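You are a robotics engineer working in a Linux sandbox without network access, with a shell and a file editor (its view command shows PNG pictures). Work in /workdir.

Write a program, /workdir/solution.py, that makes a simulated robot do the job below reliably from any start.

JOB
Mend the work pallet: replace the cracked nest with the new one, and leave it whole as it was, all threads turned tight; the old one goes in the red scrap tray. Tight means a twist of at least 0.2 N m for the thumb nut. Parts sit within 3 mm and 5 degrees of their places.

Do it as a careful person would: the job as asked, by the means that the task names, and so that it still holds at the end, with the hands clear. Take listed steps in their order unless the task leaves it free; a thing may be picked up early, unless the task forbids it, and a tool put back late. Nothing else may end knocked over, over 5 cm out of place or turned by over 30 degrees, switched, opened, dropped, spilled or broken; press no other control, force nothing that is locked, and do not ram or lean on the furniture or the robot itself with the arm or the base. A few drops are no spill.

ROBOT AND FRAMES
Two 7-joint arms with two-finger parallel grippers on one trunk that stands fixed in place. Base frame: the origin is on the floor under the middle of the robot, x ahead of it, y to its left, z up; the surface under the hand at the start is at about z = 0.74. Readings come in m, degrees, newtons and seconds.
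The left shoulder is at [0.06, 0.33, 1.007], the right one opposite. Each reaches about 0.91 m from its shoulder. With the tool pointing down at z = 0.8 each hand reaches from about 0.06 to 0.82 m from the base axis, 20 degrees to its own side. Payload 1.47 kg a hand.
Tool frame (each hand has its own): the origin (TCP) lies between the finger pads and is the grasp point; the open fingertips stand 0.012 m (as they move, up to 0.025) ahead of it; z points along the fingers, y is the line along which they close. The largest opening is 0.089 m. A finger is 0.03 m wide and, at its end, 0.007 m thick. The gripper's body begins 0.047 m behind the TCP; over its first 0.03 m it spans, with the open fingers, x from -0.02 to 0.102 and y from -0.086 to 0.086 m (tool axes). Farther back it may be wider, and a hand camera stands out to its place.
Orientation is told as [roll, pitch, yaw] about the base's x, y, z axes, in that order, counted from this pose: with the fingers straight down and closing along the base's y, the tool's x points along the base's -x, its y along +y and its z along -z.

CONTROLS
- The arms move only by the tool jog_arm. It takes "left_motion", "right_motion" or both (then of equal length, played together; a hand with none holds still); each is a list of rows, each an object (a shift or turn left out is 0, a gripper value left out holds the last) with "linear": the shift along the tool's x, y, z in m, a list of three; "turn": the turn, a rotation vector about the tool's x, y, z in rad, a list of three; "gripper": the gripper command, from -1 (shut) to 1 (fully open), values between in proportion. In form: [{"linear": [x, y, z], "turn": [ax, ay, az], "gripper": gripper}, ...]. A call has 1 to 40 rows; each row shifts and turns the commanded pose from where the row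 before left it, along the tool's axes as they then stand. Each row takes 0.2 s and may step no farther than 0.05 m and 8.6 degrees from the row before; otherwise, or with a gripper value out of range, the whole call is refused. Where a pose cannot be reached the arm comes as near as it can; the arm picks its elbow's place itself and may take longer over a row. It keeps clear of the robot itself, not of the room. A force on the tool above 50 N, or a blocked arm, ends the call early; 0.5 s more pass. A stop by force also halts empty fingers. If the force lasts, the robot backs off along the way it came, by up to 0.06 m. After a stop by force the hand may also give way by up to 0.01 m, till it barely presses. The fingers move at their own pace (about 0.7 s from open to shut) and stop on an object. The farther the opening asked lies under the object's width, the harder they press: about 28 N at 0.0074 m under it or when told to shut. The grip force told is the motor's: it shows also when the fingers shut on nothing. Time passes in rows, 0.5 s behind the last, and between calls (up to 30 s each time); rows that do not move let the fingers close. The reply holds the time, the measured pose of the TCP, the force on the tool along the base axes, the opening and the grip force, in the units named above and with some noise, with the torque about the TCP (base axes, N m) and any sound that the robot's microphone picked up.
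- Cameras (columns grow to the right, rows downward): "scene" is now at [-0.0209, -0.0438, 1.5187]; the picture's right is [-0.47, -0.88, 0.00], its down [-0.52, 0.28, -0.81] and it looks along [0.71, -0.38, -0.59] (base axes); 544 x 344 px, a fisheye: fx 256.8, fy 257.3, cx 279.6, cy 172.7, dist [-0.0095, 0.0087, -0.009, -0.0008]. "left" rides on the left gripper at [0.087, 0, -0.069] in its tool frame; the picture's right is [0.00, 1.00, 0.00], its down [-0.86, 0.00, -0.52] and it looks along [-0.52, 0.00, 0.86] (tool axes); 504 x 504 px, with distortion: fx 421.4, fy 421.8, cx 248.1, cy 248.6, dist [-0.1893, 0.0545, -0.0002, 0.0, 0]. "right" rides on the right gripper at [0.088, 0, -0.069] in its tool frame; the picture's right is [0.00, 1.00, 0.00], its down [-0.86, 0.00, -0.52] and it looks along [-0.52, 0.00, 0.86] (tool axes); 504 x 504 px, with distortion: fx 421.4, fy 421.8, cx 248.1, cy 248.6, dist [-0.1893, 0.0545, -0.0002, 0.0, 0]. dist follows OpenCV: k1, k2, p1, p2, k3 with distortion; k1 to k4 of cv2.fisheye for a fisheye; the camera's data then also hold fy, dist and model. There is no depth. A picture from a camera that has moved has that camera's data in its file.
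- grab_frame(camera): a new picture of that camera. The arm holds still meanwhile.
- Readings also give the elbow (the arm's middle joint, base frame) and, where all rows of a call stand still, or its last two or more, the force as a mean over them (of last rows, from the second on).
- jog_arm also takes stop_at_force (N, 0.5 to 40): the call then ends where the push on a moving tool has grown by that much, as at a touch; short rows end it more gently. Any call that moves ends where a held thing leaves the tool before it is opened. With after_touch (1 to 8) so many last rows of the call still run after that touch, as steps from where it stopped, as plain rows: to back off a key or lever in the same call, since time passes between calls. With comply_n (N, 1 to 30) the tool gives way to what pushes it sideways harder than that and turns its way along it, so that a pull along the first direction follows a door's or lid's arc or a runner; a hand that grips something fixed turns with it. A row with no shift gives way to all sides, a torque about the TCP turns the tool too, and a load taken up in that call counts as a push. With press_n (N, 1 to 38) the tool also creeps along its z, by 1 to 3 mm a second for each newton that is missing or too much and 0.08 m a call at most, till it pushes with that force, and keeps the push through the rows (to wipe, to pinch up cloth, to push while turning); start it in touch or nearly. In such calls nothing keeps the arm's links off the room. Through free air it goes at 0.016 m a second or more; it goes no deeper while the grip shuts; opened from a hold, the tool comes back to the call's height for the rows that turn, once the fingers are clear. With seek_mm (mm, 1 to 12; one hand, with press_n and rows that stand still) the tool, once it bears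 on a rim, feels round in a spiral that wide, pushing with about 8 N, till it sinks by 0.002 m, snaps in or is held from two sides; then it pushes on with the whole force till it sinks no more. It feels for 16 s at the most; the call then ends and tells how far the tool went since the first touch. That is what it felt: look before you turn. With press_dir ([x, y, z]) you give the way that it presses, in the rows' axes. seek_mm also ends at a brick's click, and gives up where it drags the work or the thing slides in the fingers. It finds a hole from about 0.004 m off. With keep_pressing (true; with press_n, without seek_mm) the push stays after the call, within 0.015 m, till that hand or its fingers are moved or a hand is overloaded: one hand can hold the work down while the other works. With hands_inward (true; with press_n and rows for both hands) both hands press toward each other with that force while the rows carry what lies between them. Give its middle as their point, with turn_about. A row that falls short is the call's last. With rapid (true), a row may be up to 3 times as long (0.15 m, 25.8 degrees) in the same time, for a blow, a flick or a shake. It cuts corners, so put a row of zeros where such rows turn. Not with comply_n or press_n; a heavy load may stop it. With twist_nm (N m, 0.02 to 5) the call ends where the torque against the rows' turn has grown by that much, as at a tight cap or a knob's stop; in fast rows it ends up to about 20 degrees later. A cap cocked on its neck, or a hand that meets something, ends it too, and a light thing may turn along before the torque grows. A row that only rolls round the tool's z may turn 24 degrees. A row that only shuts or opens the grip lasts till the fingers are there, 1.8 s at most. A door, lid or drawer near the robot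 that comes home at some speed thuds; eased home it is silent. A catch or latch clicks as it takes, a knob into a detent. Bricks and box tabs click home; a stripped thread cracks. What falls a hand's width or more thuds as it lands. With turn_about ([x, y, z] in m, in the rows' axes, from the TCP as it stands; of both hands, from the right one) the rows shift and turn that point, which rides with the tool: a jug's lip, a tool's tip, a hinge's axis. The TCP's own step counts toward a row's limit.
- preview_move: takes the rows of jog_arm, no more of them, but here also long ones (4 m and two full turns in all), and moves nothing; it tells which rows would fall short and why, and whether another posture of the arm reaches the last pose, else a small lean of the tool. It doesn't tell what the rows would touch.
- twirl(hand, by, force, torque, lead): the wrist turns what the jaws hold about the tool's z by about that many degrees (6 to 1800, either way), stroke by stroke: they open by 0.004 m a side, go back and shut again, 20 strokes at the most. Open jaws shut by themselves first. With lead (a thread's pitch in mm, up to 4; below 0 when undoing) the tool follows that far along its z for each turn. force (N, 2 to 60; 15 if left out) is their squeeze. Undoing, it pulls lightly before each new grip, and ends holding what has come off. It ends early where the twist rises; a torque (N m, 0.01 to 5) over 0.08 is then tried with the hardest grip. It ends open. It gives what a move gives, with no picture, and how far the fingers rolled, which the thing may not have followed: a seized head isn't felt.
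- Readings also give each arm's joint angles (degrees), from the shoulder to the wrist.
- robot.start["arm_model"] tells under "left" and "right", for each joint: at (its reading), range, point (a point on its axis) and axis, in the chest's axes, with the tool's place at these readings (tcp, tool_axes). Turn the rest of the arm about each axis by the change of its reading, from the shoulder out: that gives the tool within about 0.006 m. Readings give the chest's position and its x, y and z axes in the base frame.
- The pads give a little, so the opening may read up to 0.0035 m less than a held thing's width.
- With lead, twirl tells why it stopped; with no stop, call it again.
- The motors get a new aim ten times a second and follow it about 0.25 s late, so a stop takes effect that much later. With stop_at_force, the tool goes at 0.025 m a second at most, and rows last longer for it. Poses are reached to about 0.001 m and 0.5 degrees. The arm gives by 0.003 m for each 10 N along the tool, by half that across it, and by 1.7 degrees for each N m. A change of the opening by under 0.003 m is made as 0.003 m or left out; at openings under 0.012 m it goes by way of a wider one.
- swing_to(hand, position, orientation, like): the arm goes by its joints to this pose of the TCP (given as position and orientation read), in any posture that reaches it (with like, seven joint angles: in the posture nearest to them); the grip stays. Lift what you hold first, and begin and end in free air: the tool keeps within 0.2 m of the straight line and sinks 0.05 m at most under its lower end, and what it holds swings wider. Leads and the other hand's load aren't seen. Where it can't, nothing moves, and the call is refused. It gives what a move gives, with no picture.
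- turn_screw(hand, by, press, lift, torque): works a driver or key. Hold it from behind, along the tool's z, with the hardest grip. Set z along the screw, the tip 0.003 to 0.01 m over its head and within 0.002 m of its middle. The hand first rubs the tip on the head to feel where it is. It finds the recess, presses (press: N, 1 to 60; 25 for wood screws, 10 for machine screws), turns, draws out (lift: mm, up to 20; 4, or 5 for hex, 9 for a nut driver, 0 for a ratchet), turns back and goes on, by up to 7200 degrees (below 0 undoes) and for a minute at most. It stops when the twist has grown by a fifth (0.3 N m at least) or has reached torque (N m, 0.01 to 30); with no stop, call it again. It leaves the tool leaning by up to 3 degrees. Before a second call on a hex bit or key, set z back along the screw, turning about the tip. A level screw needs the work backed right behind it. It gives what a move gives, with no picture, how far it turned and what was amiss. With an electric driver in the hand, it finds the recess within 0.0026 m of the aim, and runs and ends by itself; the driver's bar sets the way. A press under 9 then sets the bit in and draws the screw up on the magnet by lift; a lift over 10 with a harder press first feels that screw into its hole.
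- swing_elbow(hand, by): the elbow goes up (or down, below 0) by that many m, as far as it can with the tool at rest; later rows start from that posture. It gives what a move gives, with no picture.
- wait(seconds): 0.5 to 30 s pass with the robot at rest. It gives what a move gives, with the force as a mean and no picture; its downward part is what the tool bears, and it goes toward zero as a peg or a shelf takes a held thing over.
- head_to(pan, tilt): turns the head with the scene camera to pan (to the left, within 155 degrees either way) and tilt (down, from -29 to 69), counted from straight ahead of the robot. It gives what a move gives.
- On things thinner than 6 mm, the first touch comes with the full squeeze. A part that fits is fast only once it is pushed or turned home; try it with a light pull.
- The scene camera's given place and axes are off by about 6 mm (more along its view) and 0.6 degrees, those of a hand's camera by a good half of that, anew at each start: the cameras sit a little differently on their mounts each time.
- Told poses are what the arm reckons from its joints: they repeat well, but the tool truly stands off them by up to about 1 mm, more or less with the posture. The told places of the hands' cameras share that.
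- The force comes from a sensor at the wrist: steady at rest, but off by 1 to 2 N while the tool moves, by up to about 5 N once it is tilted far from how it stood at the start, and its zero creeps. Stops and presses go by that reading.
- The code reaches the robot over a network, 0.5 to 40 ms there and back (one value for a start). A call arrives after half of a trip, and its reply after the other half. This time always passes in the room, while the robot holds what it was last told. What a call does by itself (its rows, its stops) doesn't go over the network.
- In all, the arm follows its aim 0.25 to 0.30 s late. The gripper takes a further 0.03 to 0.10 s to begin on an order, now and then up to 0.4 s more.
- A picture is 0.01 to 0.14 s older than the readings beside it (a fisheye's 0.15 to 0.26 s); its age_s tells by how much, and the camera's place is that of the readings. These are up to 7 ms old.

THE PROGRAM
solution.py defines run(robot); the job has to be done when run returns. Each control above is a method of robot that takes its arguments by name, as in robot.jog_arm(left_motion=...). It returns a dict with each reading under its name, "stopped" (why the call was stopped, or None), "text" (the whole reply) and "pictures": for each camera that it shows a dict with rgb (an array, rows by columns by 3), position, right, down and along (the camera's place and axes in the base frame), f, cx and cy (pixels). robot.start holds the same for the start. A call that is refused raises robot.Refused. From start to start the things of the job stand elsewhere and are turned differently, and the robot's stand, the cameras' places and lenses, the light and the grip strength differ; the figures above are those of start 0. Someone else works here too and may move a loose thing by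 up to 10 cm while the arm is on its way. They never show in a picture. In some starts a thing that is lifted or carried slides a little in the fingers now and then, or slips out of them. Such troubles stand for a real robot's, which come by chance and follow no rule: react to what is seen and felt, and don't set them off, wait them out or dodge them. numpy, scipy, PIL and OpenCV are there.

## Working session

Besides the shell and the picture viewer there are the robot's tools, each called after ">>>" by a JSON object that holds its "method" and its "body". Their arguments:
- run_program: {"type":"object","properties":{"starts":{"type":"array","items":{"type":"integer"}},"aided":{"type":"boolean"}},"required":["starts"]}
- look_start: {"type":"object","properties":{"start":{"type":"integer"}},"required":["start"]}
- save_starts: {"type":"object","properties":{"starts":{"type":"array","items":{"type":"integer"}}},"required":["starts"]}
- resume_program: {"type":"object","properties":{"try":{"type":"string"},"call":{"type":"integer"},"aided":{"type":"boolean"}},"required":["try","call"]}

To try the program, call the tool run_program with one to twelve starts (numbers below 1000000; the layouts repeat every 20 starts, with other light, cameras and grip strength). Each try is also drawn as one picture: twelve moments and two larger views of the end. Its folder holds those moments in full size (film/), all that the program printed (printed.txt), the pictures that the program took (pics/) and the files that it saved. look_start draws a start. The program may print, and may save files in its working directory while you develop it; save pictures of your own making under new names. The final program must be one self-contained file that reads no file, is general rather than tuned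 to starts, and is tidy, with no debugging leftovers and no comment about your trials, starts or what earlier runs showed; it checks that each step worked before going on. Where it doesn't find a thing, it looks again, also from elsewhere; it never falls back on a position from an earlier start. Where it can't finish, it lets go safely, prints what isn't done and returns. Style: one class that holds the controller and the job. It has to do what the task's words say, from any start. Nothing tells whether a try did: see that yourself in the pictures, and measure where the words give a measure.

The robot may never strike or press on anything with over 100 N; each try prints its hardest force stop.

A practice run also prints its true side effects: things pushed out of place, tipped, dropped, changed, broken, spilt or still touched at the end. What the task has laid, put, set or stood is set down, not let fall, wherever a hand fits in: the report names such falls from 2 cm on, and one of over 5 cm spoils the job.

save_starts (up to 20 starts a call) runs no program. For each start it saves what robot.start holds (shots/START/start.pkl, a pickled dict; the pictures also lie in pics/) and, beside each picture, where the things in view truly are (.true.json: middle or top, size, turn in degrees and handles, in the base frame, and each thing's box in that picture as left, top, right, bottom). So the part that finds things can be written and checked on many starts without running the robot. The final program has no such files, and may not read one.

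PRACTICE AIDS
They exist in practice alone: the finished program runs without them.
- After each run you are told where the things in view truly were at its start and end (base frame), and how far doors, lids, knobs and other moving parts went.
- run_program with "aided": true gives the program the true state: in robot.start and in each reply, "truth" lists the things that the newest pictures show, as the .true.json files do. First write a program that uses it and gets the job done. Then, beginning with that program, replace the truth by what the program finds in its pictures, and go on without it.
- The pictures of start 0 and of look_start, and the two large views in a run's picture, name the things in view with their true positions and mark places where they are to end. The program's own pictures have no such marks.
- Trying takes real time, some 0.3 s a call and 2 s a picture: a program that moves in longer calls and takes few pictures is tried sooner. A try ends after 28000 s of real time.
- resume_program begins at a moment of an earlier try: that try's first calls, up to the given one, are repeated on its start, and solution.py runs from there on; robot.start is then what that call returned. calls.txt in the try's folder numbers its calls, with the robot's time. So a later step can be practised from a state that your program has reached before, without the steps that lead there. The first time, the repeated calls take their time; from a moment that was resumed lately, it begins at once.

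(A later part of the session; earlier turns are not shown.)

```bash
cd /workdir; cat dev/p5_job.py
```

```text
    # ----------------------------------------------------------- handling parts

    def grasp_pose(self, name):
        """The tool's pose for holding an upright part from above."""
        place = self.place(name)
        width, height = np.array(GRIPS[name]) * MM
        position = self.apply(place, UP * height) + UP * self.tip(width)
        if name not in NUTS:
            yaw = self.handy(self.heading(place[:, 0]), None if name == FRAME else position)
            return self.pose(position, self.spin(yaw) @ FINGERS_DOWN)
        turns = [0] if name in self.mounted else [0, 30, -30, 60, -60, 90]
        poses = [self.pose(position, self.spin(self.handy(self.work_yaw() + turn)) @ FINGERS_DOWN)
                 for turn in turns]
        tips = [(x, y, 0.02) for x in (-0.015, 0, 0.015) for y in (-0.03, 0.03)]
        return max(poses, key=lambda pose: min(
            0.015, self.gap_to(self.others(name), self.apply(pose, tips)).min()))

    def reach_for(self, name):
        """Bring the open fingers round a part, looking at it once more from just above."""
        self.grip((GRIPS[name][0] + 11) * MM)
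        for _ in range(TRIES):
            grasp = self.grasp_pose(name)
            self.travel(self.clear_of_parts(self.raised(grasp, 0.025)))
            if not self.spot(self.snap(), name):
                self.locate(name)
            elif self.close(grasp, self.grasp_pose(name), 0.008, 9):
                break
        else:
            raise RuntimeError(f"the {name} does not stay in one place")
        grasp = self.grasp_pose(name)
        self.move(self.raised(grasp, self.shapes[name]["height"] - GRIPS[name][1] * MM + 0.006))
        if self.feel(grasp, 6, 0.005) and self.tool()[2, 3] > grasp[2, 3] + 1.5 * MM:
            raise RuntimeError(f"the fingers met something on the way to the {name}")

    def close_on(self, name):
        self.grip(0)
        if not -3.5 < self.width / MM - GRIPS[name][0] < 1.5:
            raise RuntimeError(f"the fingers did not close squarely on the {name}")

    def take_up(self, name):
        """Note how the gripped part lies in the fingers, and lift it clear."""
        view = self.snap()
        guess = self.place(name).copy()
        guess[:3, 3] -= view["tool"][:3, 1] * self.local(view["tool"], self.middle(name))[1]
        pose, rating = self.rate(view, name, guess, reaches=(10, 6, 3, 2))
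        if rating < 0.4:
            raise RuntimeError(f"the {name} is not seen between the fingers")
        rise = 0.004
        if name in self.mounted:
            rise += SEATS[name][2] * MM - self.mounted.pop(name)[2, 3]
        self.loose.pop(name, None)
        self.held, self.in_hand = name, np.linalg.inv(view["tool"]) @ pose
        afloat = self.rate(view, name, pose, (5 * MM, 0.3 * MM, 5 * MM, 0, 0, 0), axes=view["tool"],
                           reaches=(3, 2, 2))[0]
        self.sight_bias = self.pose(np.clip(self.local(afloat, pose[:3, 3]), -1.5 * MM, 1.5 * MM))
        if self.feel(self.raised(self.aim[self.hand], rise), 12, 0.004):
            raise RuntimeError(f"the {name} is stuck")

    def pick(self, name):
        self.reach_for(name)
        self.close_on(name)
        self.take_up(name)

    def fit_held(self, view):
        """Fit the held part, which can slide along the pads and swing between them."""
        pads = view["tool"] @ self.pose(UP * (self.tip(self.width) - 0.006))
        freedom = (5 * MM, 0.3 * MM, 5 * MM, 0, 0.1, 0 if self.held in NUTS else 0.005)
        best = (None, -1.0)
        for slide, sink, swing in ((0, 0, 0), (0, 5, 0), (5, 0, 0), (-5, 0, 0), (0, 2, 0.2),
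                                   (0, 2, -0.2), (0, 10, 0), (10, 0, 0), (-10, 0, 0)):
            step = np.array([slide * MM, 0, sink * MM, 0, swing, 0])
            guess = self.nudged(view["tool"] @ self.in_hand, step, pads)
            best = max(best, self.rate(view, self.held, guess, freedom, axes=pads,
                                       reaches=(12, 8, 5, 3, 2)), key=lambda pair: pair[1])
            if best[1] > 0.8:
                break
        return best

    def check_held(self, view):
        pose, rating = self.fit_held(view)
        if rating < 0.45:
            raise RuntimeError(f"the {self.held} is not seen clearly in the fingers")
        self.in_hand = np.linalg.inv(view["tool"]) @ pose @ self.sight_bias

    def tool_for(self, position):
        """The tool's pose that stands the held part upright there, in line with the pallet."""
        up = self.in_hand[:3, 2]
        ahead = np.cross((0, 1, 0), up) if self.held in NUTS else self.in_hand[:3, 0]
        ahead = -ahead * np.sign(ahead[0]) / np.linalg.norm(ahead)
        rotation = self.spin(self.work_yaw()) @ np.array([ahead, np.cross(up, ahead), up])
        return self.pose(position - rotation @ self.in_hand[:3, 3], rotation)

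    def release(self):
        """Open the fingers and rise; gives the place where the part was left."""
        name, pose = self.held, self.place(self.held)
        pose = self.pose(pose[:3, 3], self.spin(self.heading(pose[:, 0])))
        self.held, self.loose[name] = None, pose
        self.grip(self.width + 0.011)
        self.move(self.raised(self.aim[self.hand], 0.035))
        return pose

    def set_down(self, position):
        """Lower the held part on to a surface; tells whether it met that, and nothing higher."""
        self.check_held(self.snap())
        self.move(self.clear_of_parts(self.tool_for(position), 0.025))
        touched = self.feel(self.tool_for(position + 0.004 * UP), 4, 0.005) \
            or self.feel(self.tool_for(position - 0.006 * UP), 3, 0.002)
        return touched and self.place(self.held)[2, 3] < position[2] + 0.008

    def park(self):
        """Stand the held part on a free place of the table."""
        name = self.held
        for left in range(2, -1, -1):
            spot = self.free_spot(name)
            self.travel(self.clear_of_parts(self.tool_for(spot), 0.025))
            if self.set_down(spot) or not left:
                self.release()[2, 3] = self.table
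                if not self.spot(self.snap(), name):
                    self.locate(name)
                return
            self.rule_out(spot)
        raise RuntimeError(f"the {name} could not be set down")

    def put_on_pallet(self, lift=0.0):
        """Guide the held part by sight over its seat, and ease it down on to it."""
        name = self.held
        seat = self.seat(name, lift)
        over = SEATS[name][2] * MM - seat[2, 3] + 0.003

        def target(height, shift=(0, 0)):
            return self.tool_for(self.apply(self.loose[PALLET] @ seat, (*shift, height)))

        def gap():
            return self.tool()[2, 3] - target(0)[2, 3]

        self.travel(self.clear_of_parts(target(over + 0.006), 0.025))
        for shift in np.array([(0, 0), (0, 0), (1, 0), (-1, 0), (0, 1), (0, -1)]) * 1.2 * MM:
            for _ in range(TRIES):
                view = self.snap()
                self.check_held(view)
                if not self.spot(view, PALLET):
                    raise RuntimeError(f"the pallet is not seen under the {name}")
                error = np.linalg.norm((target(over, shift) - view["tool"])[:2, 3])
                if error < 0.003:
                    break
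                self.travel(target(max(over, gap()), shift))
            self.move(target(over, shift), step=0.008)
            if np.linalg.norm((target(over, shift) - self.tool())[:2, 3]) > 0.5 * MM:
                self.move(target(over - MM, shift))
            self.feel(target(-0.002, shift), 4, 0.002)
            for _ in range(2):
                if gap() > 1.2 * MM:
                    wiggle = 12 if name in NUTS else 1.5
                    self.jog([{}] * 3 + self.roll(wiggle, wiggle / 2) + self.roll(-2 * wiggle, wiggle / 2)
                             + self.roll(wiggle, wiggle / 2), press_n=5)
            if gap() < 1.8 * MM:
                break
            self.feel(self.raised(self.aim[self.hand], over + 0.002 - gap()), 12)
        else:
            raise RuntimeError(f"the {name} does not go on to its seat")
        self.release()
        self.mounted[name] = seat
        del self.loose[name]
        if not self.sits_home(self.snap(), name, lift):
            raise RuntimeError(f"the {name} does not sit home")

    def sits_home(self, view, name, lift=0.0):
        """Whether the view shows the part level and in place on the pallet."""
        if not self.spot(view, PALLET):
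            return False
        seat = self.loose[PALLET] @ self.seat(name, lift)
        freedom = (0.3 * MM, 0.3 * MM, 3 * MM, 0, 0, 0) if name in NUTS \
            else (MM, MM, 3 * MM, 0.03, 0.03, 0.05)
        pose, rating = self.rate(view, name, seat, freedom, reaches=(8, 5, 3, 2))
        return rating > 0.45 and self.close(seat, pose, 2.5 * MM, 3.5)

    # --------------------------------------------------------------- thumb nuts

    def over_stud(self, name, yaw, tips=52.8 * MM):
        """The tool's pose round a nut on its stud; by default the fingertips just clear the nest."""
        position = self.apply(self.loose[PALLET], (SEATS[name][0] * MM, 0, tips + self.tip(0.028)))
        return self.pose(position, self.spin(yaw) @ FINGERS_DOWN)

    def wind_back(self, name, sense):
        """Rows that open, go back to where a half turn in that sense begins, and grip again."""
        aim, centre = self.aim[self.hand], self.wrist_yaw(self.middle(name), 110)
        yaw = self.wrap(self.heading(-aim[:, 0]), centre, 360)
        return [self.opening(0.037), *self.rows_between(aim, self.over_stud(name, yaw), 0.01),
                *self.roll(centre - 90 * sense - yaw), {}, self.opening(0.021)]

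    def stroke(self, name, sense):
        """Half a turn of a free-running nut: sense 1 undoes it, -1 does it up."""
        quarter = self.roll(90 * sense)
        follow = {"linear": [0.0, 0.0, -sense * PITCH / 2]}
        if self.jog(self.wind_back(name, sense) + quarter + [follow] + quarter) \
                or abs(self.width - 0.0275) > 0.002:
            raise RuntimeError(f"the fingers lost the {name} while turning it")

    def thread_left(self, name):
        """How high the nut was last seen over the frame."""
        return self.mounted[name][2, 3] - self.seat(name)[2, 3]

    def unscrew(self, name):
        """Turn a nut till a light pull shows that it is off its thread, and lift it."""
        for _ in range(TRIES):
            self.reach_for(name)
            if self.thread_left(name) < PITCH:
                self.move(self.over_stud(name, self.work_yaw() - 15))
                self.close_on(name)
                self.jog([{}] + self.roll(30, 6), press_n=6)
            for _ in range(int(np.ceil(2 * max(THREAD_LENGTH - self.thread_left(name), 0) / PITCH)) + 1):
                self.stroke(name, 1)
            self.mounted[name] = self.seat(name, THREAD_LENGTH)
            self.reach_for(name)
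            self.close_on(name)
            start, before = self.aim[self.hand], self.wrench()[0]
            self.jog(self.roll(10, 5) + [{"linear": [0.0, 0.0, -1.2 * MM]}] * 2)
            if before - self.wrench()[0] < 2.5:
                self.mounted[name][2, 3] += self.tool()[2, 3] - start[2, 3]
                return self.take_up(name)
            self.feel(self.raised(self.aim[self.hand], -2.4 * MM), 10)
        raise RuntimeError(f"the {name} does not come off")

    def run_down(self, name):
        """Start a nut on its thread and spin it down till it bears on the frame."""
        for _ in range(TRIES):
            self.reach_for(name)
            height = self.thread_left(name)
            if height < 1.6 * PITCH:
                break
            strokes = int(2 * height / PITCH - 1.5)
            self.jog(self.wind_back(name, -1))
            if self.jog([{}] + self.roll(-180, 15), press_n=4, twist_nm=0.15):
                self.jog(self.roll(20, 8))
                continue
            for _ in range(strokes - 1):
                self.stroke(name, -1)
            self.mounted[name][2, 3] -= strokes * PITCH / 2
        else:
            raise RuntimeError(f"the {name} does not take its thread")
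        for _ in range(8):
            self.jog(self.wind_back(name, -1))
            if self.jog(self.roll(-180, 7), twist_nm=0.11):
                break
        self.mounted[name] = self.seat(name)

    def twist_home(self, name):
        """Twist a seated nut in small steps, leaning on it so that the pallet cannot turn along.

        Gives the highest twist that lasted over three steps.
        """
        start = self.over_stud(name, self.work_yaw() + 25)
        self.move(start)
        zero = self.wrench()[1]
        self.close_on(name)
        press = float(np.clip(0.36 * self.reading[f"{self.hand}_finger_force"], 6, 11))
        self.jog([{}] * 2, press_n=press, keep_pressing=True)
        twists, best = [0.0, 0.0], 0.0
        for _ in range(26):
            self.jog(self.roll(-2), press_n=press, keep_pressing=True)
            twists.append(self.reading[f"{self.hand}_moment"][2] - zero)
            best = max(best, np.mean(twists[-3:]))
            slipping = best > TWIST_NEEDED and np.mean(twists[-3:]) < best - 0.07
            if best >= TWIST_LIMIT or slipping or self.tool()[2, 3] < start[2, 3] - 0.008:
                break
        self.grip(0.036)
        return best

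    def tighten(self, name):
        best = 0.0
        for _ in range(3):
            self.reach_for(name)
            if self.thread_left(name) > 1.2 * MM:
                raise RuntimeError(f"the {name} is not down on the frame")
            best = max(best, self.twist_home(name))
            self.locate(PALLET)
            if best >= TWIST_AIMED:
                break
        if best < TWIST_NEEDED:
            raise RuntimeError(f"the {name} took only {best:.2f} N m")
        print(f"The {name} is tight at {best:.2f} N m.")

    # ------------------------------------------------------------------ the job

    def bears_nuts(self, view, pallet):
        masks = [self.silhouette(view, [(self.shapes[name]["solids"], pallet @ self.seat(name))])
                 for name in NUTS]
        return all((view["colour"][NUTS[0]] & mask).sum() > 0.1 * mask.sum() for mask in masks)

    def survey(self):
        """Find the pallet, the new nest, the tray and the bare table with the head camera."""
        self.rest()
        wanted = (PALLET, NEW_NEST, TRAY)
        for pan, tilt in ((0, 58), (25, 55), (-25, 55), (0, 42)):
            self.reading.update(self.robot.head_to(pan=pan, tilt=tilt))
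            self.reading.update(self.robot.wait(seconds=0.5))
            view = self.snap("scene")
            for name in wanted:
                found = [] if name in self.loose else [
                    guess for guess in self.guesses(view, name)
                    if min(self.stretch(hand, guess[:3, 3]) for hand in SIDES) < 0.75
                    and (name != PALLET or self.bears_nuts(view, guess))]
                if found:
                    self.loose[name] = found[0]
                    if name == PALLET:
                        self.map_table(view)
            if all(name in self.loose for name in wanted):
                self.mounted = {name: self.seat(name) for name in (OLD_NEST, FRAME, *NUTS)}
                return self.use_hand_for(PALLET, NEW_NEST)
        raise RuntimeError("not found: " + ", ".join(set(wanted) - set(self.loose)))

    def take_off(self, name):
        """Take a nut or the frame off the pallet and stand it on the table."""
        self.use_hand_for(PALLET)
        if name not in self.mounted:
            return self.locate(name)
        if name in NUTS:
            self.unscrew(name)
        else:
            self.pick(name)
        self.park()

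    def in_tray(self, name):
        x, y, _ = self.local(self.loose[TRAY], self.middle(name))
        return abs(x) < 0.055 and abs(y) < 0.04

    def scrap(self, name):
        self.use_hand_for(name, TRAY)
        self.locate(TRAY)
        self.pick(name)
        for _ in range(TRIES):
            floor = self.apply(self.loose[TRAY], TRAY_FLOOR * UP)
            self.travel(self.tool_for(floor + 0.035 * UP))
            if not self.spot(self.snap(), TRAY):
                break
            if np.linalg.norm((self.middle(TRAY) - floor)[:2]) < 0.012:
                if not self.set_down(floor):
                    break
                self.release()
                if self.spot(self.snap(), name) and self.in_tray(name):
                    return
                break
        raise RuntimeError(f"the {name} did not get into the tray")

    def put_on(self, name):
        self.use_hand_for(name, PALLET)
        self.pick(name)
        self.put_on_pallet(THREAD_LENGTH if name in NUTS else 0.0)

    def screw_on(self, name):
        if name not in self.mounted:
            self.put_on(name)
        self.run_down(name)
        self.tighten(name)

    def inspect(self):
        view = self.look(self.middle(PALLET), 0.2, self.wrap(self.work_yaw() - 90, 20 * SIDES[self.hand]))
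        for name in (NEW_NEST, FRAME, *NUTS):
            if not self.sits_home(view, name):
                raise RuntimeError(f"the {name} is not seen in its place")

    def make_safe(self):
        """After a mishap: set down what is held, open the fingers and lift them clear."""
        if self.held:
            self.park()
        self.grip(min(max(self.width, 0.03) + 0.011, FULL_OPENING))
        if PALLET in self.loose:
            self.move(self.clear_of_parts(self.aim[self.hand]))

    def attempt(self, step, *arguments):
        """Do one step of the job, going at it afresh after a mishap; tells whether it got done."""
        for earlier in range(TRIES):
            try:
                if earlier:
                    self.make_safe()
                    self.rest()
                    if self.hand in self.felt_table:
                        self.locate(PALLET)
                step(*arguments)
                return True
            except (RuntimeError, self.robot.Refused) as mishap:
                print(f"Mishap: {mishap}.")
        return False

    def run(self):
        steps = [("find the parts", self.survey),
                 *((f"take off the {name}", self.take_off, name) for name in (*NUTS, FRAME)),
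                 (f"put the {OLD_NEST} in the {TRAY}", self.scrap, OLD_NEST),
                 *((f"fit the {name}", self.put_on, name) for name in (NEW_NEST, FRAME)),
                 *((f"screw the {name} tight", self.screw_on, name) for name in NUTS),
                 ("check the pallet", self.inspect)]
        while steps and self.attempt(*steps[0][1:]):
            steps.pop(0)
        try:
            self.make_safe()
            self.rest()
        except (RuntimeError, self.robot.Refused) as mishap:
            print(f"Mishap: {mishap}.")
        print("Not done: " + "; ".join(step[0] for step in steps) if steps else "The pallet is mended.")


def run(robot):
    PalletMender(robot).run()
```

```bash
cd /workdir; cat dev/dbg.py dev/off.py dev/ed.py
```

```text
# ------------------------------ development wrapper
import pickle, time, copy, builtins
LOG=open('log.txt','w',buffering=1) if __name__!='sol' else None
def note(*a): builtins.print(*a,file=LOG)
def print(*a): builtins.print(*a); note(*a)
def show(P): return str(np.round(P[:3,3]*1000,1).tolist())+str(np.round(Rotation.from_matrix(P[:3,:3]).as_euler('xyz',degrees=True),1).tolist())
STATE=('hand','aim','mount','mount_error','felt_table','loose','mounted','held','in_hand','sight_bias','free_grid','free_room')
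class Proxy:
    def __init__(s,r): s.r=r; s.n=0; s.start=r.start; s.Refused=r.Refused; s.truth=None; s.pic=None; s.seen={}
    def __getattr__(s,k):
        f=getattr(s.r,k)
        def g(**a):
            rep=f(**a); s.n+=1
            if rep.get('truth'):
                s.truth=rep['truth']
                for o in s.truth:
                    if 'centre' in o and any(w in o['name'] for w in('number','tray','leaflet')):
                        now=np.r_[np.array(o['centre'][:2])*1000,o['yaw']]; old=s.seen.setdefault(o['name'],now)
                        if np.abs(now-old).max()>1.5: note(f'  #{s.n} MOVED',o['name'],np.round(now-old),len(a.get('left_motion',a.get('right_motion',[]))),[x for x in a if 'motion' not in x]); s.seen[o['name']]=now
            if k=='grab_frame': s.pic=rep['pictures']
            ex={k2:v for k2,v in rep.items() if k2 not in s.start and not any(w in k2 for w in('allow','taken','truth','mean force','stopped','still press'))}
            if ex or (rep['stopped'] and 'as much as was asked' not in rep['stopped']): note(f'  #{s.n}',k,str(rep['stopped'])[:110],str(ex)[:260])
            return rep
        return g
class Debug(PalletMender):
    def log(s,*a): note(f"#{s.robot.n} t{s.reading['clock']:.0f}",*a)
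    def state(s): return {k:copy.deepcopy(v) for k,v in s.__dict__.items() if k not in('robot','reading','shapes')}
    def true(s,name):
        key={PALLET:'number',TRAY:'tray',NUTS[0]:'thumb',NUTS[1]:'thumb'}.get(name,name)
        return [(o['centre'][:2],o['foot_top_z'][0],o['yaw'],o['tilt']) for o in s.robot.truth or [] if key in o['name'] and 'centre' in o] or ''
    def snap(s,camera=None):
        v=super().snap(camera)
        pickle.dump(dict(camera=v['camera'],pictures=s.robot.pic,state=s.state(),reading={k:x for k,x in s.reading.items() if k not in('pictures',)},truth=s.robot.truth),open(f'v{s.robot.n:03d}.pkl','wb'))
        return v
    def rate(s,view,name,*a,**k):
        r=super().rate(view,name,*a,**k); s.__dict__.setdefault('rs',[]).append(round(float(r[1]),2)); s.lastfit=r[0]; return r
    def pop(s): r=s.__dict__.get('rs',[]); s.rs=[]; return r
    def spot(s,view,name):
        r=super().spot(view,name); s.log('spot',name,r,s.pop(),show(s.mounted.get(name,s.place(name))),s.true(name)); return r
    def check_held(s,view):
        try: return super().check_held(view)
        finally: s.log('held',s.held,s.pop(),show(s.in_hand),s.true(s.held))
    def take_up(s,name,*a):
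        super().take_up(name,*a); s.log('took',name,s.pop(),show(s.in_hand),'bias',show(s.sight_bias),'w',s.width,s.reading[s.hand+'_finger_force'])
    def sits_home(s,view,name,lift=0.0):
        r=super().sits_home(view,name,lift); s.log('home',name,r,s.pop(),show(np.linalg.inv(s.loose[PALLET]@s.seat(name,lift))@s.lastfit),s.true(name)); return r
    def calibrate(s):
        super().calibrate(); s.log('calibrated',s.hand,show(s.mount_error[s.hand]),s.table,s.pop(),show(s.loose[PALLET]))
    def feel(s,target,force,step=0.003):
        r=super().feel(target,force,step)
        if r: s.log('  touch',np.round((s.tool()-target)[:3,3]*1000,1))
        return r
    def jog(s,rows,**o):
        r=super().jog(rows,**o); h=s.hand; R=s.reading
        if o.get('keep_pressing'): s.__dict__.setdefault('tw',[]).append(round(R[h+'_moment'][2]*100)); s.__dict__.setdefault('zs',[]).append(R[h+'_position'][2]); s.ff=R[h+'_finger_force']
        elif 'press_n' in o or 'twist_nm' in o: s.log('  jog',len(rows),list(o.values()),r,R[h+'_position'],R[h+'_orientation'][2],'F',R[h+'_contact_force'],'Mz',R[h+'_moment'][2],'w',s.width)
        return r
    def twist_home(s,name):
        s.tw=[]; s.zs=[]; r=super().twist_home(name); s.log('twist',round(r,3),s.tw,'sunk',round((s.zs[0]-s.zs[-1])*1000,1),'grip',s.ff); return r
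    def wrench(s):
        r=super().wrench(); s.log('  wrench',r); return r
    def attempt(s,step,*a):
        s.stepno=getattr(s,'stepno',-1)+1
        if s.stepno<SKIP: return True
        s.log('=== STEP',s.stepno,step.__name__,a,'cpu',round(time.process_time(),1)); pickle.dump(s.state(),open(f'step{s.stepno}.pkl','wb'))
        return super().attempt(step,*a)
SKIP=0; RESUME=None; CALL=0
def run(robot):
    d=Debug(Proxy(robot)) if RESUME is None else Debug.__new__(Debug)
    if RESUME is not None:
        d.robot=Proxy(robot); d.robot.n=CALL; d.reading=dict(robot.start); d.shapes={n:d.build(**x) for n,x in DRAWINGS.items()}
        st=pickle.loads(RESUME); d.robot.start=dict(st.pop('_start'),**robot.start); d.reading=dict(d.robot.start); d.__dict__.update(st); d.stepno=-1
    d.run()
import sys,pickle,json,time
sys.path.insert(0,'/workdir/dev')
from sol import *
def show(P): return str(np.round(P[:3,3]*1000,1).tolist())+str(np.round(Rotation.from_matrix(P[:3,:3]).as_euler('xyz',degrees=True),1).tolist())
class Fake:
    def __init__(s,start): s.start=start; s.pictures=start['pictures']
    def grab_frame(s,camera): return dict(pictures=s.pictures)
def at_start(i): return PalletMender(Fake(pickle.load(open(f'/workdir/shots/{i}/start.pkl','rb'))))
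def load(run,n):
    import glob
    d=pickle.load(open(glob.glob(f'/workdir/runs/{run:03d}_*')[0]+f'/v{n:03d}.pkl','rb'))
    m=at_start(0); m.__dict__.update(d['state']); m.reading=d['reading']; m.robot.pictures=d['pictures']; m.truth=d['truth']
    return m,m.snap(d['camera'])
def draw(m,v,items,S=2):
    im=cv2.resize(v['rgb'][...,::-1],None,fx=S,fy=S,interpolation=cv2.INTER_CUBIC); im=(255*(im/255.)**0.8).astype(np.uint8)
    for kind,pose in items:
        pts,found,n,w=m.match_edges(v,kind,pose,m.others(kind,pose),2); px=m.project(v,m.apply(pose,pts))
        for a,b,ww in zip(px,found,w):
            ok=np.linalg.norm(a-b)<1.3 and ww>0
            cv2.circle(im,tuple(np.round(((a+.5)*S-.5)*4).astype(int)),4,(0,255,0) if ok else (0,0,255),-1,shift=2)
    return im
def sub(p,*pairs):
    p='/workdir/dev/'+p; s=open(p).read()
    for a,b in pairs:
        assert s.count(a)==1,(p,a,s.count(a))
        s=s.replace(a,b)
    open(p,'w').write(s)
def between(p,a,b,new):
    p='/workdir/dev/'+p; s=open(p).read(); i=s.index(a); j=s.index(b,i) if b else len(s)
    open(p,'w').write(s[:i]+new+s[j:])
```

```bash
cd /workdir; ls runs | tail -30; ls runs/017_start16 | head -20; cut -c1-230 runs/017_start16/log.txt | head -150
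```

```text
009_start13
010_start13
011_start13
012_start13
013_start13
014_start13
015_start0
015_start1
015_start2
015_start3
016_start1
016_start10
016_start11
016_start12
016_start14
016_start19
016_start4
016_start5
016_start6
016_start7
016_start8
016_start9
017_start12
017_start15
017_start16
017_start17
017_start18
017_start19
017_start26
017_start7
calls.txt
film
film.png
log.txt
pics
printed.txt
solution.py
step0.pkl
step1.pkl
step2.pkl
step3.pkl
step4.pkl
step5.pkl
step6.pkl
step7.pkl
step8.pkl
step9.pkl
v007.pkl
v011.pkl
v013.pkl
#0 t0 === STEP 0 survey () cpu 0.3
#11 t14 spot pallet True [0.95] [334.7, 120.3, 742.8][0.0, 0.0, 75.6] [([0.335, 0.12], 0.74, -104.0, 0)]
#22 t29   touch [ 0.4 -0.4  7.8]
#23 t31 calibrated left [1.1, -2.2, 3.6][-0.2, -0.5, 0.2] 0.7397777777777778 [0.91] [335.7, 119.7, 739.8][0.0, 0.0, 75.3]
#23 t31 === STEP 1 take_off ('first thumb nut',) cpu 1.4
#26 t33 spot pallet True [0.92] [335.8, 119.9, 739.8][0.0, 0.0, 75.2] [([0.335, 0.12], 0.74, -104.0, 0)]
#26 t33 spot first thumb nut True [0.93] [-54.2, 0.0, 34.8][0.0, 0.0, 0.0] [([0.348, 0.172], 0.775, -104.0, 0), ([0.322, 0.068], 0.775, -104.0, 0)]
#31 t40   jog 6 [6] False [0.3221, 0.0675, 0.8178] 90.0 F [-3.1, 2.3, 7.1] Mz -0.02 w 0.0273
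#49 t128 spot pallet True [0.96] [336.3, 119.9, 739.8][0.0, 0.0, 74.9] [([0.336, 0.12], 0.74, -104.0, 0)]
#49 t128 spot first thumb nut True [0.94] [-54.3, -0.1, 40.5][0.0, 0.0, 0.0] [([0.349, 0.172], 0.775, -104.0, 0), ([0.322, 0.068], 0.781, 111.0, 0)]
#53 t132   wrench (0.08, 0.0)
#55 t134   wrench (-0.7, 0.0)
#57 t136 took first thumb nut [0.88, 0.95] [-1.6, 0.1, 37.2][179.8, 0.2, -169.8] bias [1.3, 0.2, -1.4][0.0, 0.0, 0.0] w 0.0275 27.9
#59 t140 held first thumb nut [0.93] [-2.2, 0.1, 37.5][179.8, 0.6, -169.8] [([0.349, 0.172], 0.775, -104.0, 0), ([0.339, 0.283], 0.753, 111.0, 0)]
#62 t144   touch [ 0.1 -0.4  4. ]
#65 t146 spot first thumb nut True [0.94] [338.5, 281.4, 739.8][0.0, 0.0, 64.7] [([0.349, 0.172], 0.775, -104.0, 0), ([0.339, 0.282], 0.74, 111.0, 0)]
#65 t146 === STEP 2 take_off ('second thumb nut',) cpu 2.1
#68 t149 spot pallet True [0.9] [334.7, 119.3, 739.8][0.0, 0.0, 74.9] [([0.336, 0.12], 0.74, -104.0, 0)]
#68 t149 spot second thumb nut True [0.97] [54.3, 0.0, 34.9][0.0, 0.0, -0.0] [([0.349, 0.172], 0.775, -104.0, 0), ([0.339, 0.282], 0.74, 111.0, 0)]
#73 t155   jog 6 [6] False [0.3497, 0.1709, 0.8175] 89.8 F [-1.9, 2.1, 4.9] Mz -0.01 w 0.0273
  #75 MOVED number four pallet [ 2. -1.  0.] 21 []
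  #76 MOVED number four pallet [-2.  1.  2.] 21 []
  #77 MOVED number four pallet [ 3. -1. -1.] 21 []
  #78 MOVED number four pallet [-2.  0.  2.] 21 []
  #79 MOVED number four pallet [ 2. -1. -1.] 21 []
  #80 MOVED number four pallet [-1.  2.  1.] 21 []
  #81 MOVED number four pallet [ 2. -1. -1.] 21 []
  #82 MOVED number four pallet [-2.  1.  3.] 21 []
  #83 MOVED number four pallet [ 4. -2. -2.] 21 []
  #84 MOVED number four pallet [-3.  1.  4.] 21 []
  #85 MOVED number four pallet [ 6. -2. -2.] 21 []
  #86 MOVED number four pallet [-6.  3.  4.] 21 []
  #87 MOVED number four pallet [ 31. 103. 170.] 21 []
  #88 MOVED number four pallet [ -82.  -66. -238.] 21 []
#91 t244 spot pallet True [0.04, 0.34, 0.55] [307.1, 88.1, 739.8][0.0, 0.0, 16.4] [([0.287, 0.157], 0.74, -163.0, 0)]
#91 t244 spot second thumb nut False [0.0] [54.0, 0.0, 41.4][0.0, 0.0, 0.0] [([0.339, 0.173], 0.781, -86.0, 0), ([0.229, 0.271], 0.74, -52.0, 0)]
#93 t247 spot pallet True [0.29, 1.0, 0.27, 0.32, 0.47] [287.8, 157.1, 739.8][0.0, 0.0, 16.6] [([0.287, 0.157], 0.74, -163.0, 0)]
#93 t247 spot second thumb nut True [0.94] [54.2, 0.1, 41.0][0.0, 0.0, -0.0] [([0.339, 0.173], 0.781, -86.0, 0), ([0.229, 0.271], 0.74, -52.0, 0)]
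#95 t249 spot pallet True [1.0] [286.8, 156.9, 739.8][0.0, 0.0, 16.5] [([0.287, 0.157], 0.74, -163.0, 0)]
#95 t249 spot second thumb nut True [0.91] [54.3, 0.1, 41.1][0.0, 0.0, -0.0] [([0.339, 0.173], 0.781, -86.0, 0), ([0.229, 0.271], 0.74, -52.0, 0)]
#97 t250 spot pallet True [1.0] [286.7, 157.4, 739.8][0.0, 0.0, 16.6] [([0.287, 0.157], 0.74, -163.0, 0)]
#97 t250 spot second thumb nut True [0.97] [54.4, 0.1, 40.8][0.0, 0.0, -0.0] [([0.339, 0.173], 0.781, -86.0, 0), ([0.229, 0.271], 0.74, -52.0, 0)]
#101 t255   wrench (0.44, 0.02)
  #102 MOVED number four pallet [ 2. -7.  9.] 4 []
#103 t257   wrench (-0.5, -0.01)
#105 t259 took second thumb nut [0.96, 0.96] [-0.4, 0.2, 37.1][180.0, 0.2, -170.2] bias [0.4, 0.0, -0.4][0.0, 0.0, 0.0] w 0.0273 28.0
#107 t263 held second thumb nut [0.94] [-0.8, 0.1, 37.4][-180.0, 0.6, -170.2] [([0.266, -0.012], 0.753, -87.0, 0), ([0.229, 0.271], 0.74, -52.0, 0)]
#110 t267   touch [-0.2 -0.1  5.3]
#113 t269 spot second thumb nut True [0.92] [265.3, -11.8, 739.8][0.0, 0.0, 6.9] [([0.266, -0.012], 0.74, -87.0, 0), ([0.229, 0.271], 0.74, -52.0, 0)]
#113 t269 === STEP 3 take_off ('clamp frame',) cpu 4.0
#116 t272 spot pallet True [0.28, 0.9, 0.55, 0.53, 0.2] [288.8, 150.0, 739.8][0.0, 0.0, 25.0] [([0.289, 0.15], 0.74, -154.0, 0)]
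#116 t272 spot clamp frame True [0.94] [-0.2, 0.2, 25.4][0.0, 0.0, -0.3] [([0.289, 0.15], 0.765, -155.0, 0)]
#121 t279 took clamp frame [0.88, 0.86] [-0.2, 0.1, 24.4][179.7, 0.1, -179.6] bias [-0.1, 0.0, 0.3][0.0, 0.0, 0.0] w 0.0521 27.5
#123 t284 held clamp frame [0.85] [-0.3, 0.2, 24.6][179.7, 0.3, -179.5] [([0.34, 0.372], 0.752, -155.0, 0)]
#126 t287   touch [ 1.  -0.   6.7]
#129 t289 spot clamp frame True [0.88] [339.6, 372.5, 739.8][0.0, 0.0, 24.9] [([0.34, 0.373], 0.74, -154.0, 0)]
#129 t289 === STEP 4 scrap ('cracked nest',) cpu 5.1
#131 t293 spot scrap tray True [0.96, 0.96, 0.96, 0.95, 0.93] [462.0, -130.2, 739.8][0.0, 0.0, 89.5] [([0.46, -0.13], 0.74, -90.0, 0)]
#134 t297 spot pallet True [0.92] [288.7, 149.8, 739.8][0.0, 0.0, 24.8] [([0.289, 0.15], 0.74, -155.0, 0)]
#134 t297 spot cracked nest True [0.97] [-0.3, 0.2, 20.0][0.0, 0.0, -0.3] [([0.289, 0.15], 0.76, -155.0, 0)]
#139 t303 took cracked nest [0.83, 0.83] [-0.8, 0.2, 35.8][179.9, -0.2, -179.8] bias [0.1, 0.0, -0.1][0.0, 0.0, 0.0] w 0.0319 27.9
#141 t309 spot scrap tray True [0.98, 0.75, 0.79, 0.75, 0.8] [461.5, -126.7, 739.8][0.0, 0.0, 89.4] [([0.46, -0.13], 0.74, -90.0, 0)]
#142 t309 held cracked nest [0.86] [-1.0, 0.2, 35.7][179.9, 0.4, -179.8] [([0.461, -0.131], 0.778, -155.0, 0)]
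#145 t314   touch [ 0.7 -0.3  6.5]
#148 t316 spot cracked nest True [0.96] [461.8, -130.7, 744.3][0.0, 0.0, 24.6] [([0.462, -0.131], 0.744, -155.0, 0)]
#148 t316 === STEP 5 put_on ('new nest',) cpu 6.6
#151 t319 spot new nest True [0.25, 0.93, 0.93, 0.93, 0.93] [501.3, 79.4, 739.8][0.0, 0.0, -15.0] [([0.502, 0.08], 0.74, 166.0, 0)]
#153 t321 spot new nest True [0.91] [501.5, 80.1, 739.8][0.0, 0.0, -14.9] [([0.502, 0.08], 0.74, 166.0, 0)]
#158 t327 took new nest [0.66, 0.69] [0.4, 0.2, 35.9][179.9, -0.2, -179.2] bias [-0.1, 0.0, 0.2][0.0, 0.0, 0.0] w 0.0319 28.5
#160 t331 held new nest [0.92] [0.4, 0.1, 35.2][179.9, 0.5, -179.0] [([0.29, 0.15], 0.794, -155.0, 0)]
#160 t331 spot pallet True [1.0] [288.6, 150.7, 739.8][0.0, 0.0, 24.6] [([0.289, 0.151], 0.74, -155.0, 0)]
#162 t335   touch [0.3 0.2 5. ]
#163 t337   jog 11 [5] False [0.2906, 0.1504, 0.7958] 25.2 F [-0.1, 0.3, 4.6] Mz -0.01 w 0.0319
#166 t340 spot pallet True [0.95] [289.7, 150.3, 739.8][0.0, 0.0, 24.6] [([0.29, 0.15], 0.74, -155.0, 0)]
#166 t340 home new nest True [0.93] [0.3, -0.2, 0.1][-0.1, -0.4, -0.1] [([0.29, 0.15], 0.76, -155.0, 0)]
#166 t340 === STEP 6 put_on ('clamp frame',) cpu 7.6
#169 t343 spot clamp frame True [0.92] [339.6, 372.4, 739.8][0.0, 0.0, 24.9] [([0.34, 0.373], 0.74, -154.0, 0)]
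#174 t348 took clamp frame [0.86, 0.89] [-0.6, 0.2, 23.7][-179.9, 0.0, -179.5] bias [0.0, -0.0, -0.1][0.0, 0.0, 0.0] w 0.0521 27.5
#176 t353 held clamp frame [0.98] [-0.7, 0.2, 23.9][-179.9, 0.2, -179.6] [([0.29, 0.15], 0.799, -155.0, 0)]
#176 t353 spot pallet True [0.98] [289.8, 150.5, 739.8][0.0, 0.0, 24.6] [([0.29, 0.15], 0.74, -155.0, 0)]
#179 t359   touch [0. 0. 2.]
#182 t361 spot pallet True [0.93] [289.7, 150.2, 739.8][0.0, 0.0, 24.5] [([0.29, 0.15], 0.74, -155.0, 0)]
#182 t361 home clamp frame True [0.96] [0.1, -0.4, -0.5][-0.3, -0.2, -0.0] [([0.29, 0.15], 0.765, -155.0, 0)]
#182 t361 === STEP 7 screw_on ('first thumb nut',) cpu 8.2
#185 t365 spot first thumb nut False [0.0] [338.5, 281.4, 739.8][0.0, 0.0, 64.7] [([0.266, -0.012], 0.74, -87.0, 0), ([0.229, 0.271], 0.74, -52.0, 0)]
#187 t366 spot first thumb nut True [0.0, 0.65] [228.8, 271.4, 739.8][0.0, 0.0, 0.0] [([0.266, -0.012], 0.74, -87.0, 0), ([0.229, 0.271], 0.74, -52.0, 0)]
#189 t368 spot first thumb nut True [0.89] [228.7, 270.0, 739.8][0.0, 0.0, 0.0] [([0.266, -0.012], 0.74, -87.0, 0), ([0.229, 0.271], 0.74, -52.0, 0)]
#191 t369 spot first thumb nut True [0.99] [229.1, 270.7, 739.8][0.0, 0.0, 0.0] [([0.266, -0.012], 0.74, -87.0, 0), ([0.229, 0.271], 0.74, -52.0, 0)]
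#196 t374 took first thumb nut [0.97, 0.97] [-0.4, 0.2, 36.9][-180.0, 0.2, -155.4] bias [-0.0, -0.0, 0.0][0.0, 0.0, 0.0] w 0.0273 28.0
#198 t378 held first thumb nut [0.94] [-1.3, 0.2, 37.4][-179.6, 1.0, -155.4] [([0.266, -0.012], 0.74, -87.0, 0), ([0.24, 0.127], 0.798, -51.0, 0)]
#198 t378 spot pallet True [0.91] [290.5, 149.7, 739.8][0.0, 0.0, 24.5] [([0.29, 0.15], 0.74, -155.0, 0)]
#200 t381   touch [-0.1  0.   0.8]
#203 t383 spot pallet True [0.91] [289.8, 149.3, 739.8][0.0, 0.0, 24.6] [([0.29, 0.15], 0.74, -155.0, 0)]
#203 t383 home first thumb nut True [0.98] [-0.1, 0.1, -1.0][0.0, 0.0, 0.0] [([0.266, -0.012], 0.74, -87.0, 0), ([0.241, 0.127], 0.781, -51.0, 0)]
#206 t385 spot pallet True [0.95] [290.1, 149.1, 739.8][0.0, 0.0, 24.7] [([0.29, 0.15], 0.74, -155.0, 0)]
#206 t385 spot first thumb nut True [0.97] [-54.1, 0.1, 40.7][0.0, 0.0, 0.0] [([0.266, -0.012], 0.74, -87.0, 0), ([0.241, 0.127], 0.781, -51.0, 0)]
#210 t394   jog 13 [4, 0.15] False [0.2406, 0.1267, 0.8169] -28.6 F [-2.2, 2.4, 4.5] Mz 0.02 w 0.0275
  #211 MOVED number four pallet [2. 0. 0.] 21 []
  #216 MOVED number four pallet [ 0. -1. -2.] 21 []
#221 t442 spot pallet True [0.92] [291.6, 148.2, 739.8][0.0, 0.0, 23.7] [([0.291, 0.149], 0.74, -156.0, 0)]
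#221 t442 spot first thumb nut True [0.96] [-54.2, 0.1, 36.3][0.0, 0.0, 0.0] [([0.266, -0.012], 0.74, -87.0, 0), ([0.242, 0.126], 0.776, 137.0, 0)]
  #225 MOVED number four pallet [2. 0. 0.] 26 ['twist_nm']
#225 t455   jog 26 [0.11] False [0.2428, 0.1268, 0.8171] -27.8 F [1.1, 0.1, -1.9] Mz 0.0 w 0.0269
  #227 MOVED number four pallet [-2.  0. -1.] 26 ['twist_nm']
#227 t465   jog 26 [0.11] False [0.2425, 0.127, 0.8179] -27.9 F [0.5, -0.6, 0.3] Mz -0.03 w 0.0269
  #229 MOVED number four pallet [ 3. -1.  1.] 26 ['twist_nm']
#229 t476   jog 26 [0.11] False [0.2426, 0.1271, 0.8169] -27.9 F [0.7, -0.2, 0.1] Mz -0.04 w 0.0269
  #231 jog_arm stopped in row 4 (left hand): the torque grew by the amount asked; the commanded pose is now the measured one {}
#231 t480   jog 26 [0.11] True [0.2432, 0.1269, 0.8188] 133.3 F [0.5, -0.3, 0.1] Mz -0.1 w 0.0269
#234 t486 spot pallet True [0.93] [294.2, 147.1, 739.8][0.0, 0.0, 23.5] [([0.293, 0.148], 0.74, -156.0, 0)]
#234 t486 spot first thumb nut True [0.95] [-54.2, 0.1, 34.7][0.0, 0.0, -0.0] [([0.266, -0.012], 0.74, -87.0, 0), ([0.244, 0.126], 0.775, -62.0, 0)]
#238 t491   wrench (0.01, -0.01)
  #249 MOVED number four pallet [ 0. -2.  0.] 1 ['press_n', 'keep_pressing']
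#253 t504 twist 0.33 [-10, 0, 10, 14, 16, 16, 19, 22, 20, 26, 30, 33, 33] sunk 1.4 grip 27.8
#255 t506 spot pallet True [0.87] [295.6, 145.3, 739.8][0.0, 0.0, 22.4] [([0.295, 0.146], 0.74, -157.0, 0)]
The first thumb nut is tight at 0.33 N m.
#255 t506 === STEP 8 screw_on ('second thumb nut',) cpu 10.0
#258 t509 spot second thumb nut True [0.97] [266.0, -12.0, 739.8][0.0, 0.0, 6.9] [([0.266, -0.012], 0.74, -87.0, 0), ([0.245, 0.125], 0.775, -76.0, 0)]
#263 t514 took second thumb nut [0.96, 0.98] [0.0, 0.2, 36.8][179.9, 0.2, -164.5] bias [-0.4, -0.1, 0.4][0.0, 0.0, 0.0] w 0.0275 28.0
#265 t518 held second thumb nut [0.94] [-0.5, 0.2, 37.1][-180.0, 0.6, -164.5] [([0.346, 0.166], 0.797, -87.0, 0), ([0.245, 0.125], 0.775, -76.0, 0)]
#265 t518 spot pallet True [0.94] [294.4, 146.3, 739.8][0.0, 0.0, 22.5] [([0.295, 0.146], 0.74, -157.0, 0)]
#267 t521   touch [0.1 0.5 1.3]
#270 t523 spot pallet True [0.98] [294.2, 146.3, 739.8][0.0, 0.0, 22.6] [([0.295, 0.146], 0.74, -157.0, 0)]
#270 t523 home second thumb nut True [0.97] [0.3, 0.1, -0.6][0.0, 0.0, 0.0] [([0.344, 0.167], 0.781, -86.0, 0), ([0.245, 0.125], 0.775, -76.0, 0)]
#273 t525 spot pallet True [1.0] [294.1, 146.2, 739.8][0.0, 0.0, 22.6] [([0.295, 0.146], 0.74, -157.0, 0)]
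#273 t525 spot second thumb nut True [0.94] [54.2, 0.1, 40.9][0.0, 0.0, 0.0] [([0.344, 0.167], 0.781, -86.0, 0), ([0.245, 0.125], 0.775, -76.0, 0)]
#277 t534   jog 13 [4, 0.15] False [0.3449, 0.1657, 0.8168] -10.0 F [1.2, 0.3, 5.0] Mz 0.02 w 0.0273
  #278 MOVED number four pallet [-2.  0.  0.] 21 []
  #279 MOVED number four pallet [ 4.  1. -1.] 21 []
  #280 MOVED number four pallet [-6.  0.  0.] 21 []
  #281 MOVED number four pallet [ 6.  1. -2.] 21 []
  #282 MOVED number four pallet [-7.  0.  1.] 21 []
  #283 MOVED number four pallet [ 7.  1. -2.] 21 []
  #284 MOVED number four pallet [-7.  0.  0.] 21 []
  #285 MOVED number four pallet [ 7.  1. -2.] 21 []
#288 t582 spot pallet True [0.98] [294.8, 150.3, 739.8][0.0, 0.0, 17.8] [([0.296, 0.15], 0.74, -162.0, 0)]
#288 t582 spot second thumb nut True [0.96] [54.3, 0.2, 36.4][0.0, 0.0, 0.0] [([0.347, 0.167], 0.776, 96.0, 0), ([0.244, 0.133], 0.775, -81.0, 0)]
  #292 MOVED number four pallet [-2. -1.  0.] 26 ['twist_nm']
#292 t594   jog 26 [0.11] False [0.3463, 0.1664, 0.8167] -9.3 F [0.5, -0.1, 0.7] Mz -0.02 w 0.0269
#294 t605   jog 26 [0.11] False [0.3459, 0.1672, 0.8165] -9.4 F [0.1, 0.2, 0.4] Mz -0.03 w 0.0273
#296 t615   jog 26 [0.11] False [0.346, 0.1667, 0.8173] -9.1 F [0.0, -0.5, 0.6] Mz -0.04 w 0.0273
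  #298 jog_arm stopped in row 4 (left hand): the torque grew by the amount asked; the commanded pose is now the measured one {}
#298 t620   jog 26 [0.11] True [0.3459, 0.1667, 0.8171] 150.9 F [0.6, 0.6, 0.0] Mz -0.1 w 0.0269
#301 t626 spot pallet True [0.93] [292.8, 150.5, 739.8][0.0, 0.0, 17.8] [([0.294, 0.15], 0.74, -162.0, 0)]
#301 t626 spot second thumb nut True [0.95] [54.3, 0.1, 35.0][0.0, 0.0, 0.0] [([0.345, 0.167], 0.775, -104.0, 0), ([0.242, 0.133], 0.775, -81.0, 0)]
#305 t631   wrench (0.38, -0.01)
  #322 MOVED number four pallet [ 0.  2. -1.] 1 ['press_n', 'keep_pressing']
#328 t649 twist 0.293 [3, 11, 13, 13, 10, 1, 2, 10, 19, 18, 21, 26, 25, 28, 30, 26, 29, 25, 22, 22, 16] sunk 3.7 grip 27.8
#330 t651 spot pallet True [1.0] [294.4, 150.5, 739.8][0.0, 0.0, 16.3] [([0.294, 0.151], 0.74, -163.0, 0)]
The second thumb nut is tight at 0.29 N m.
```

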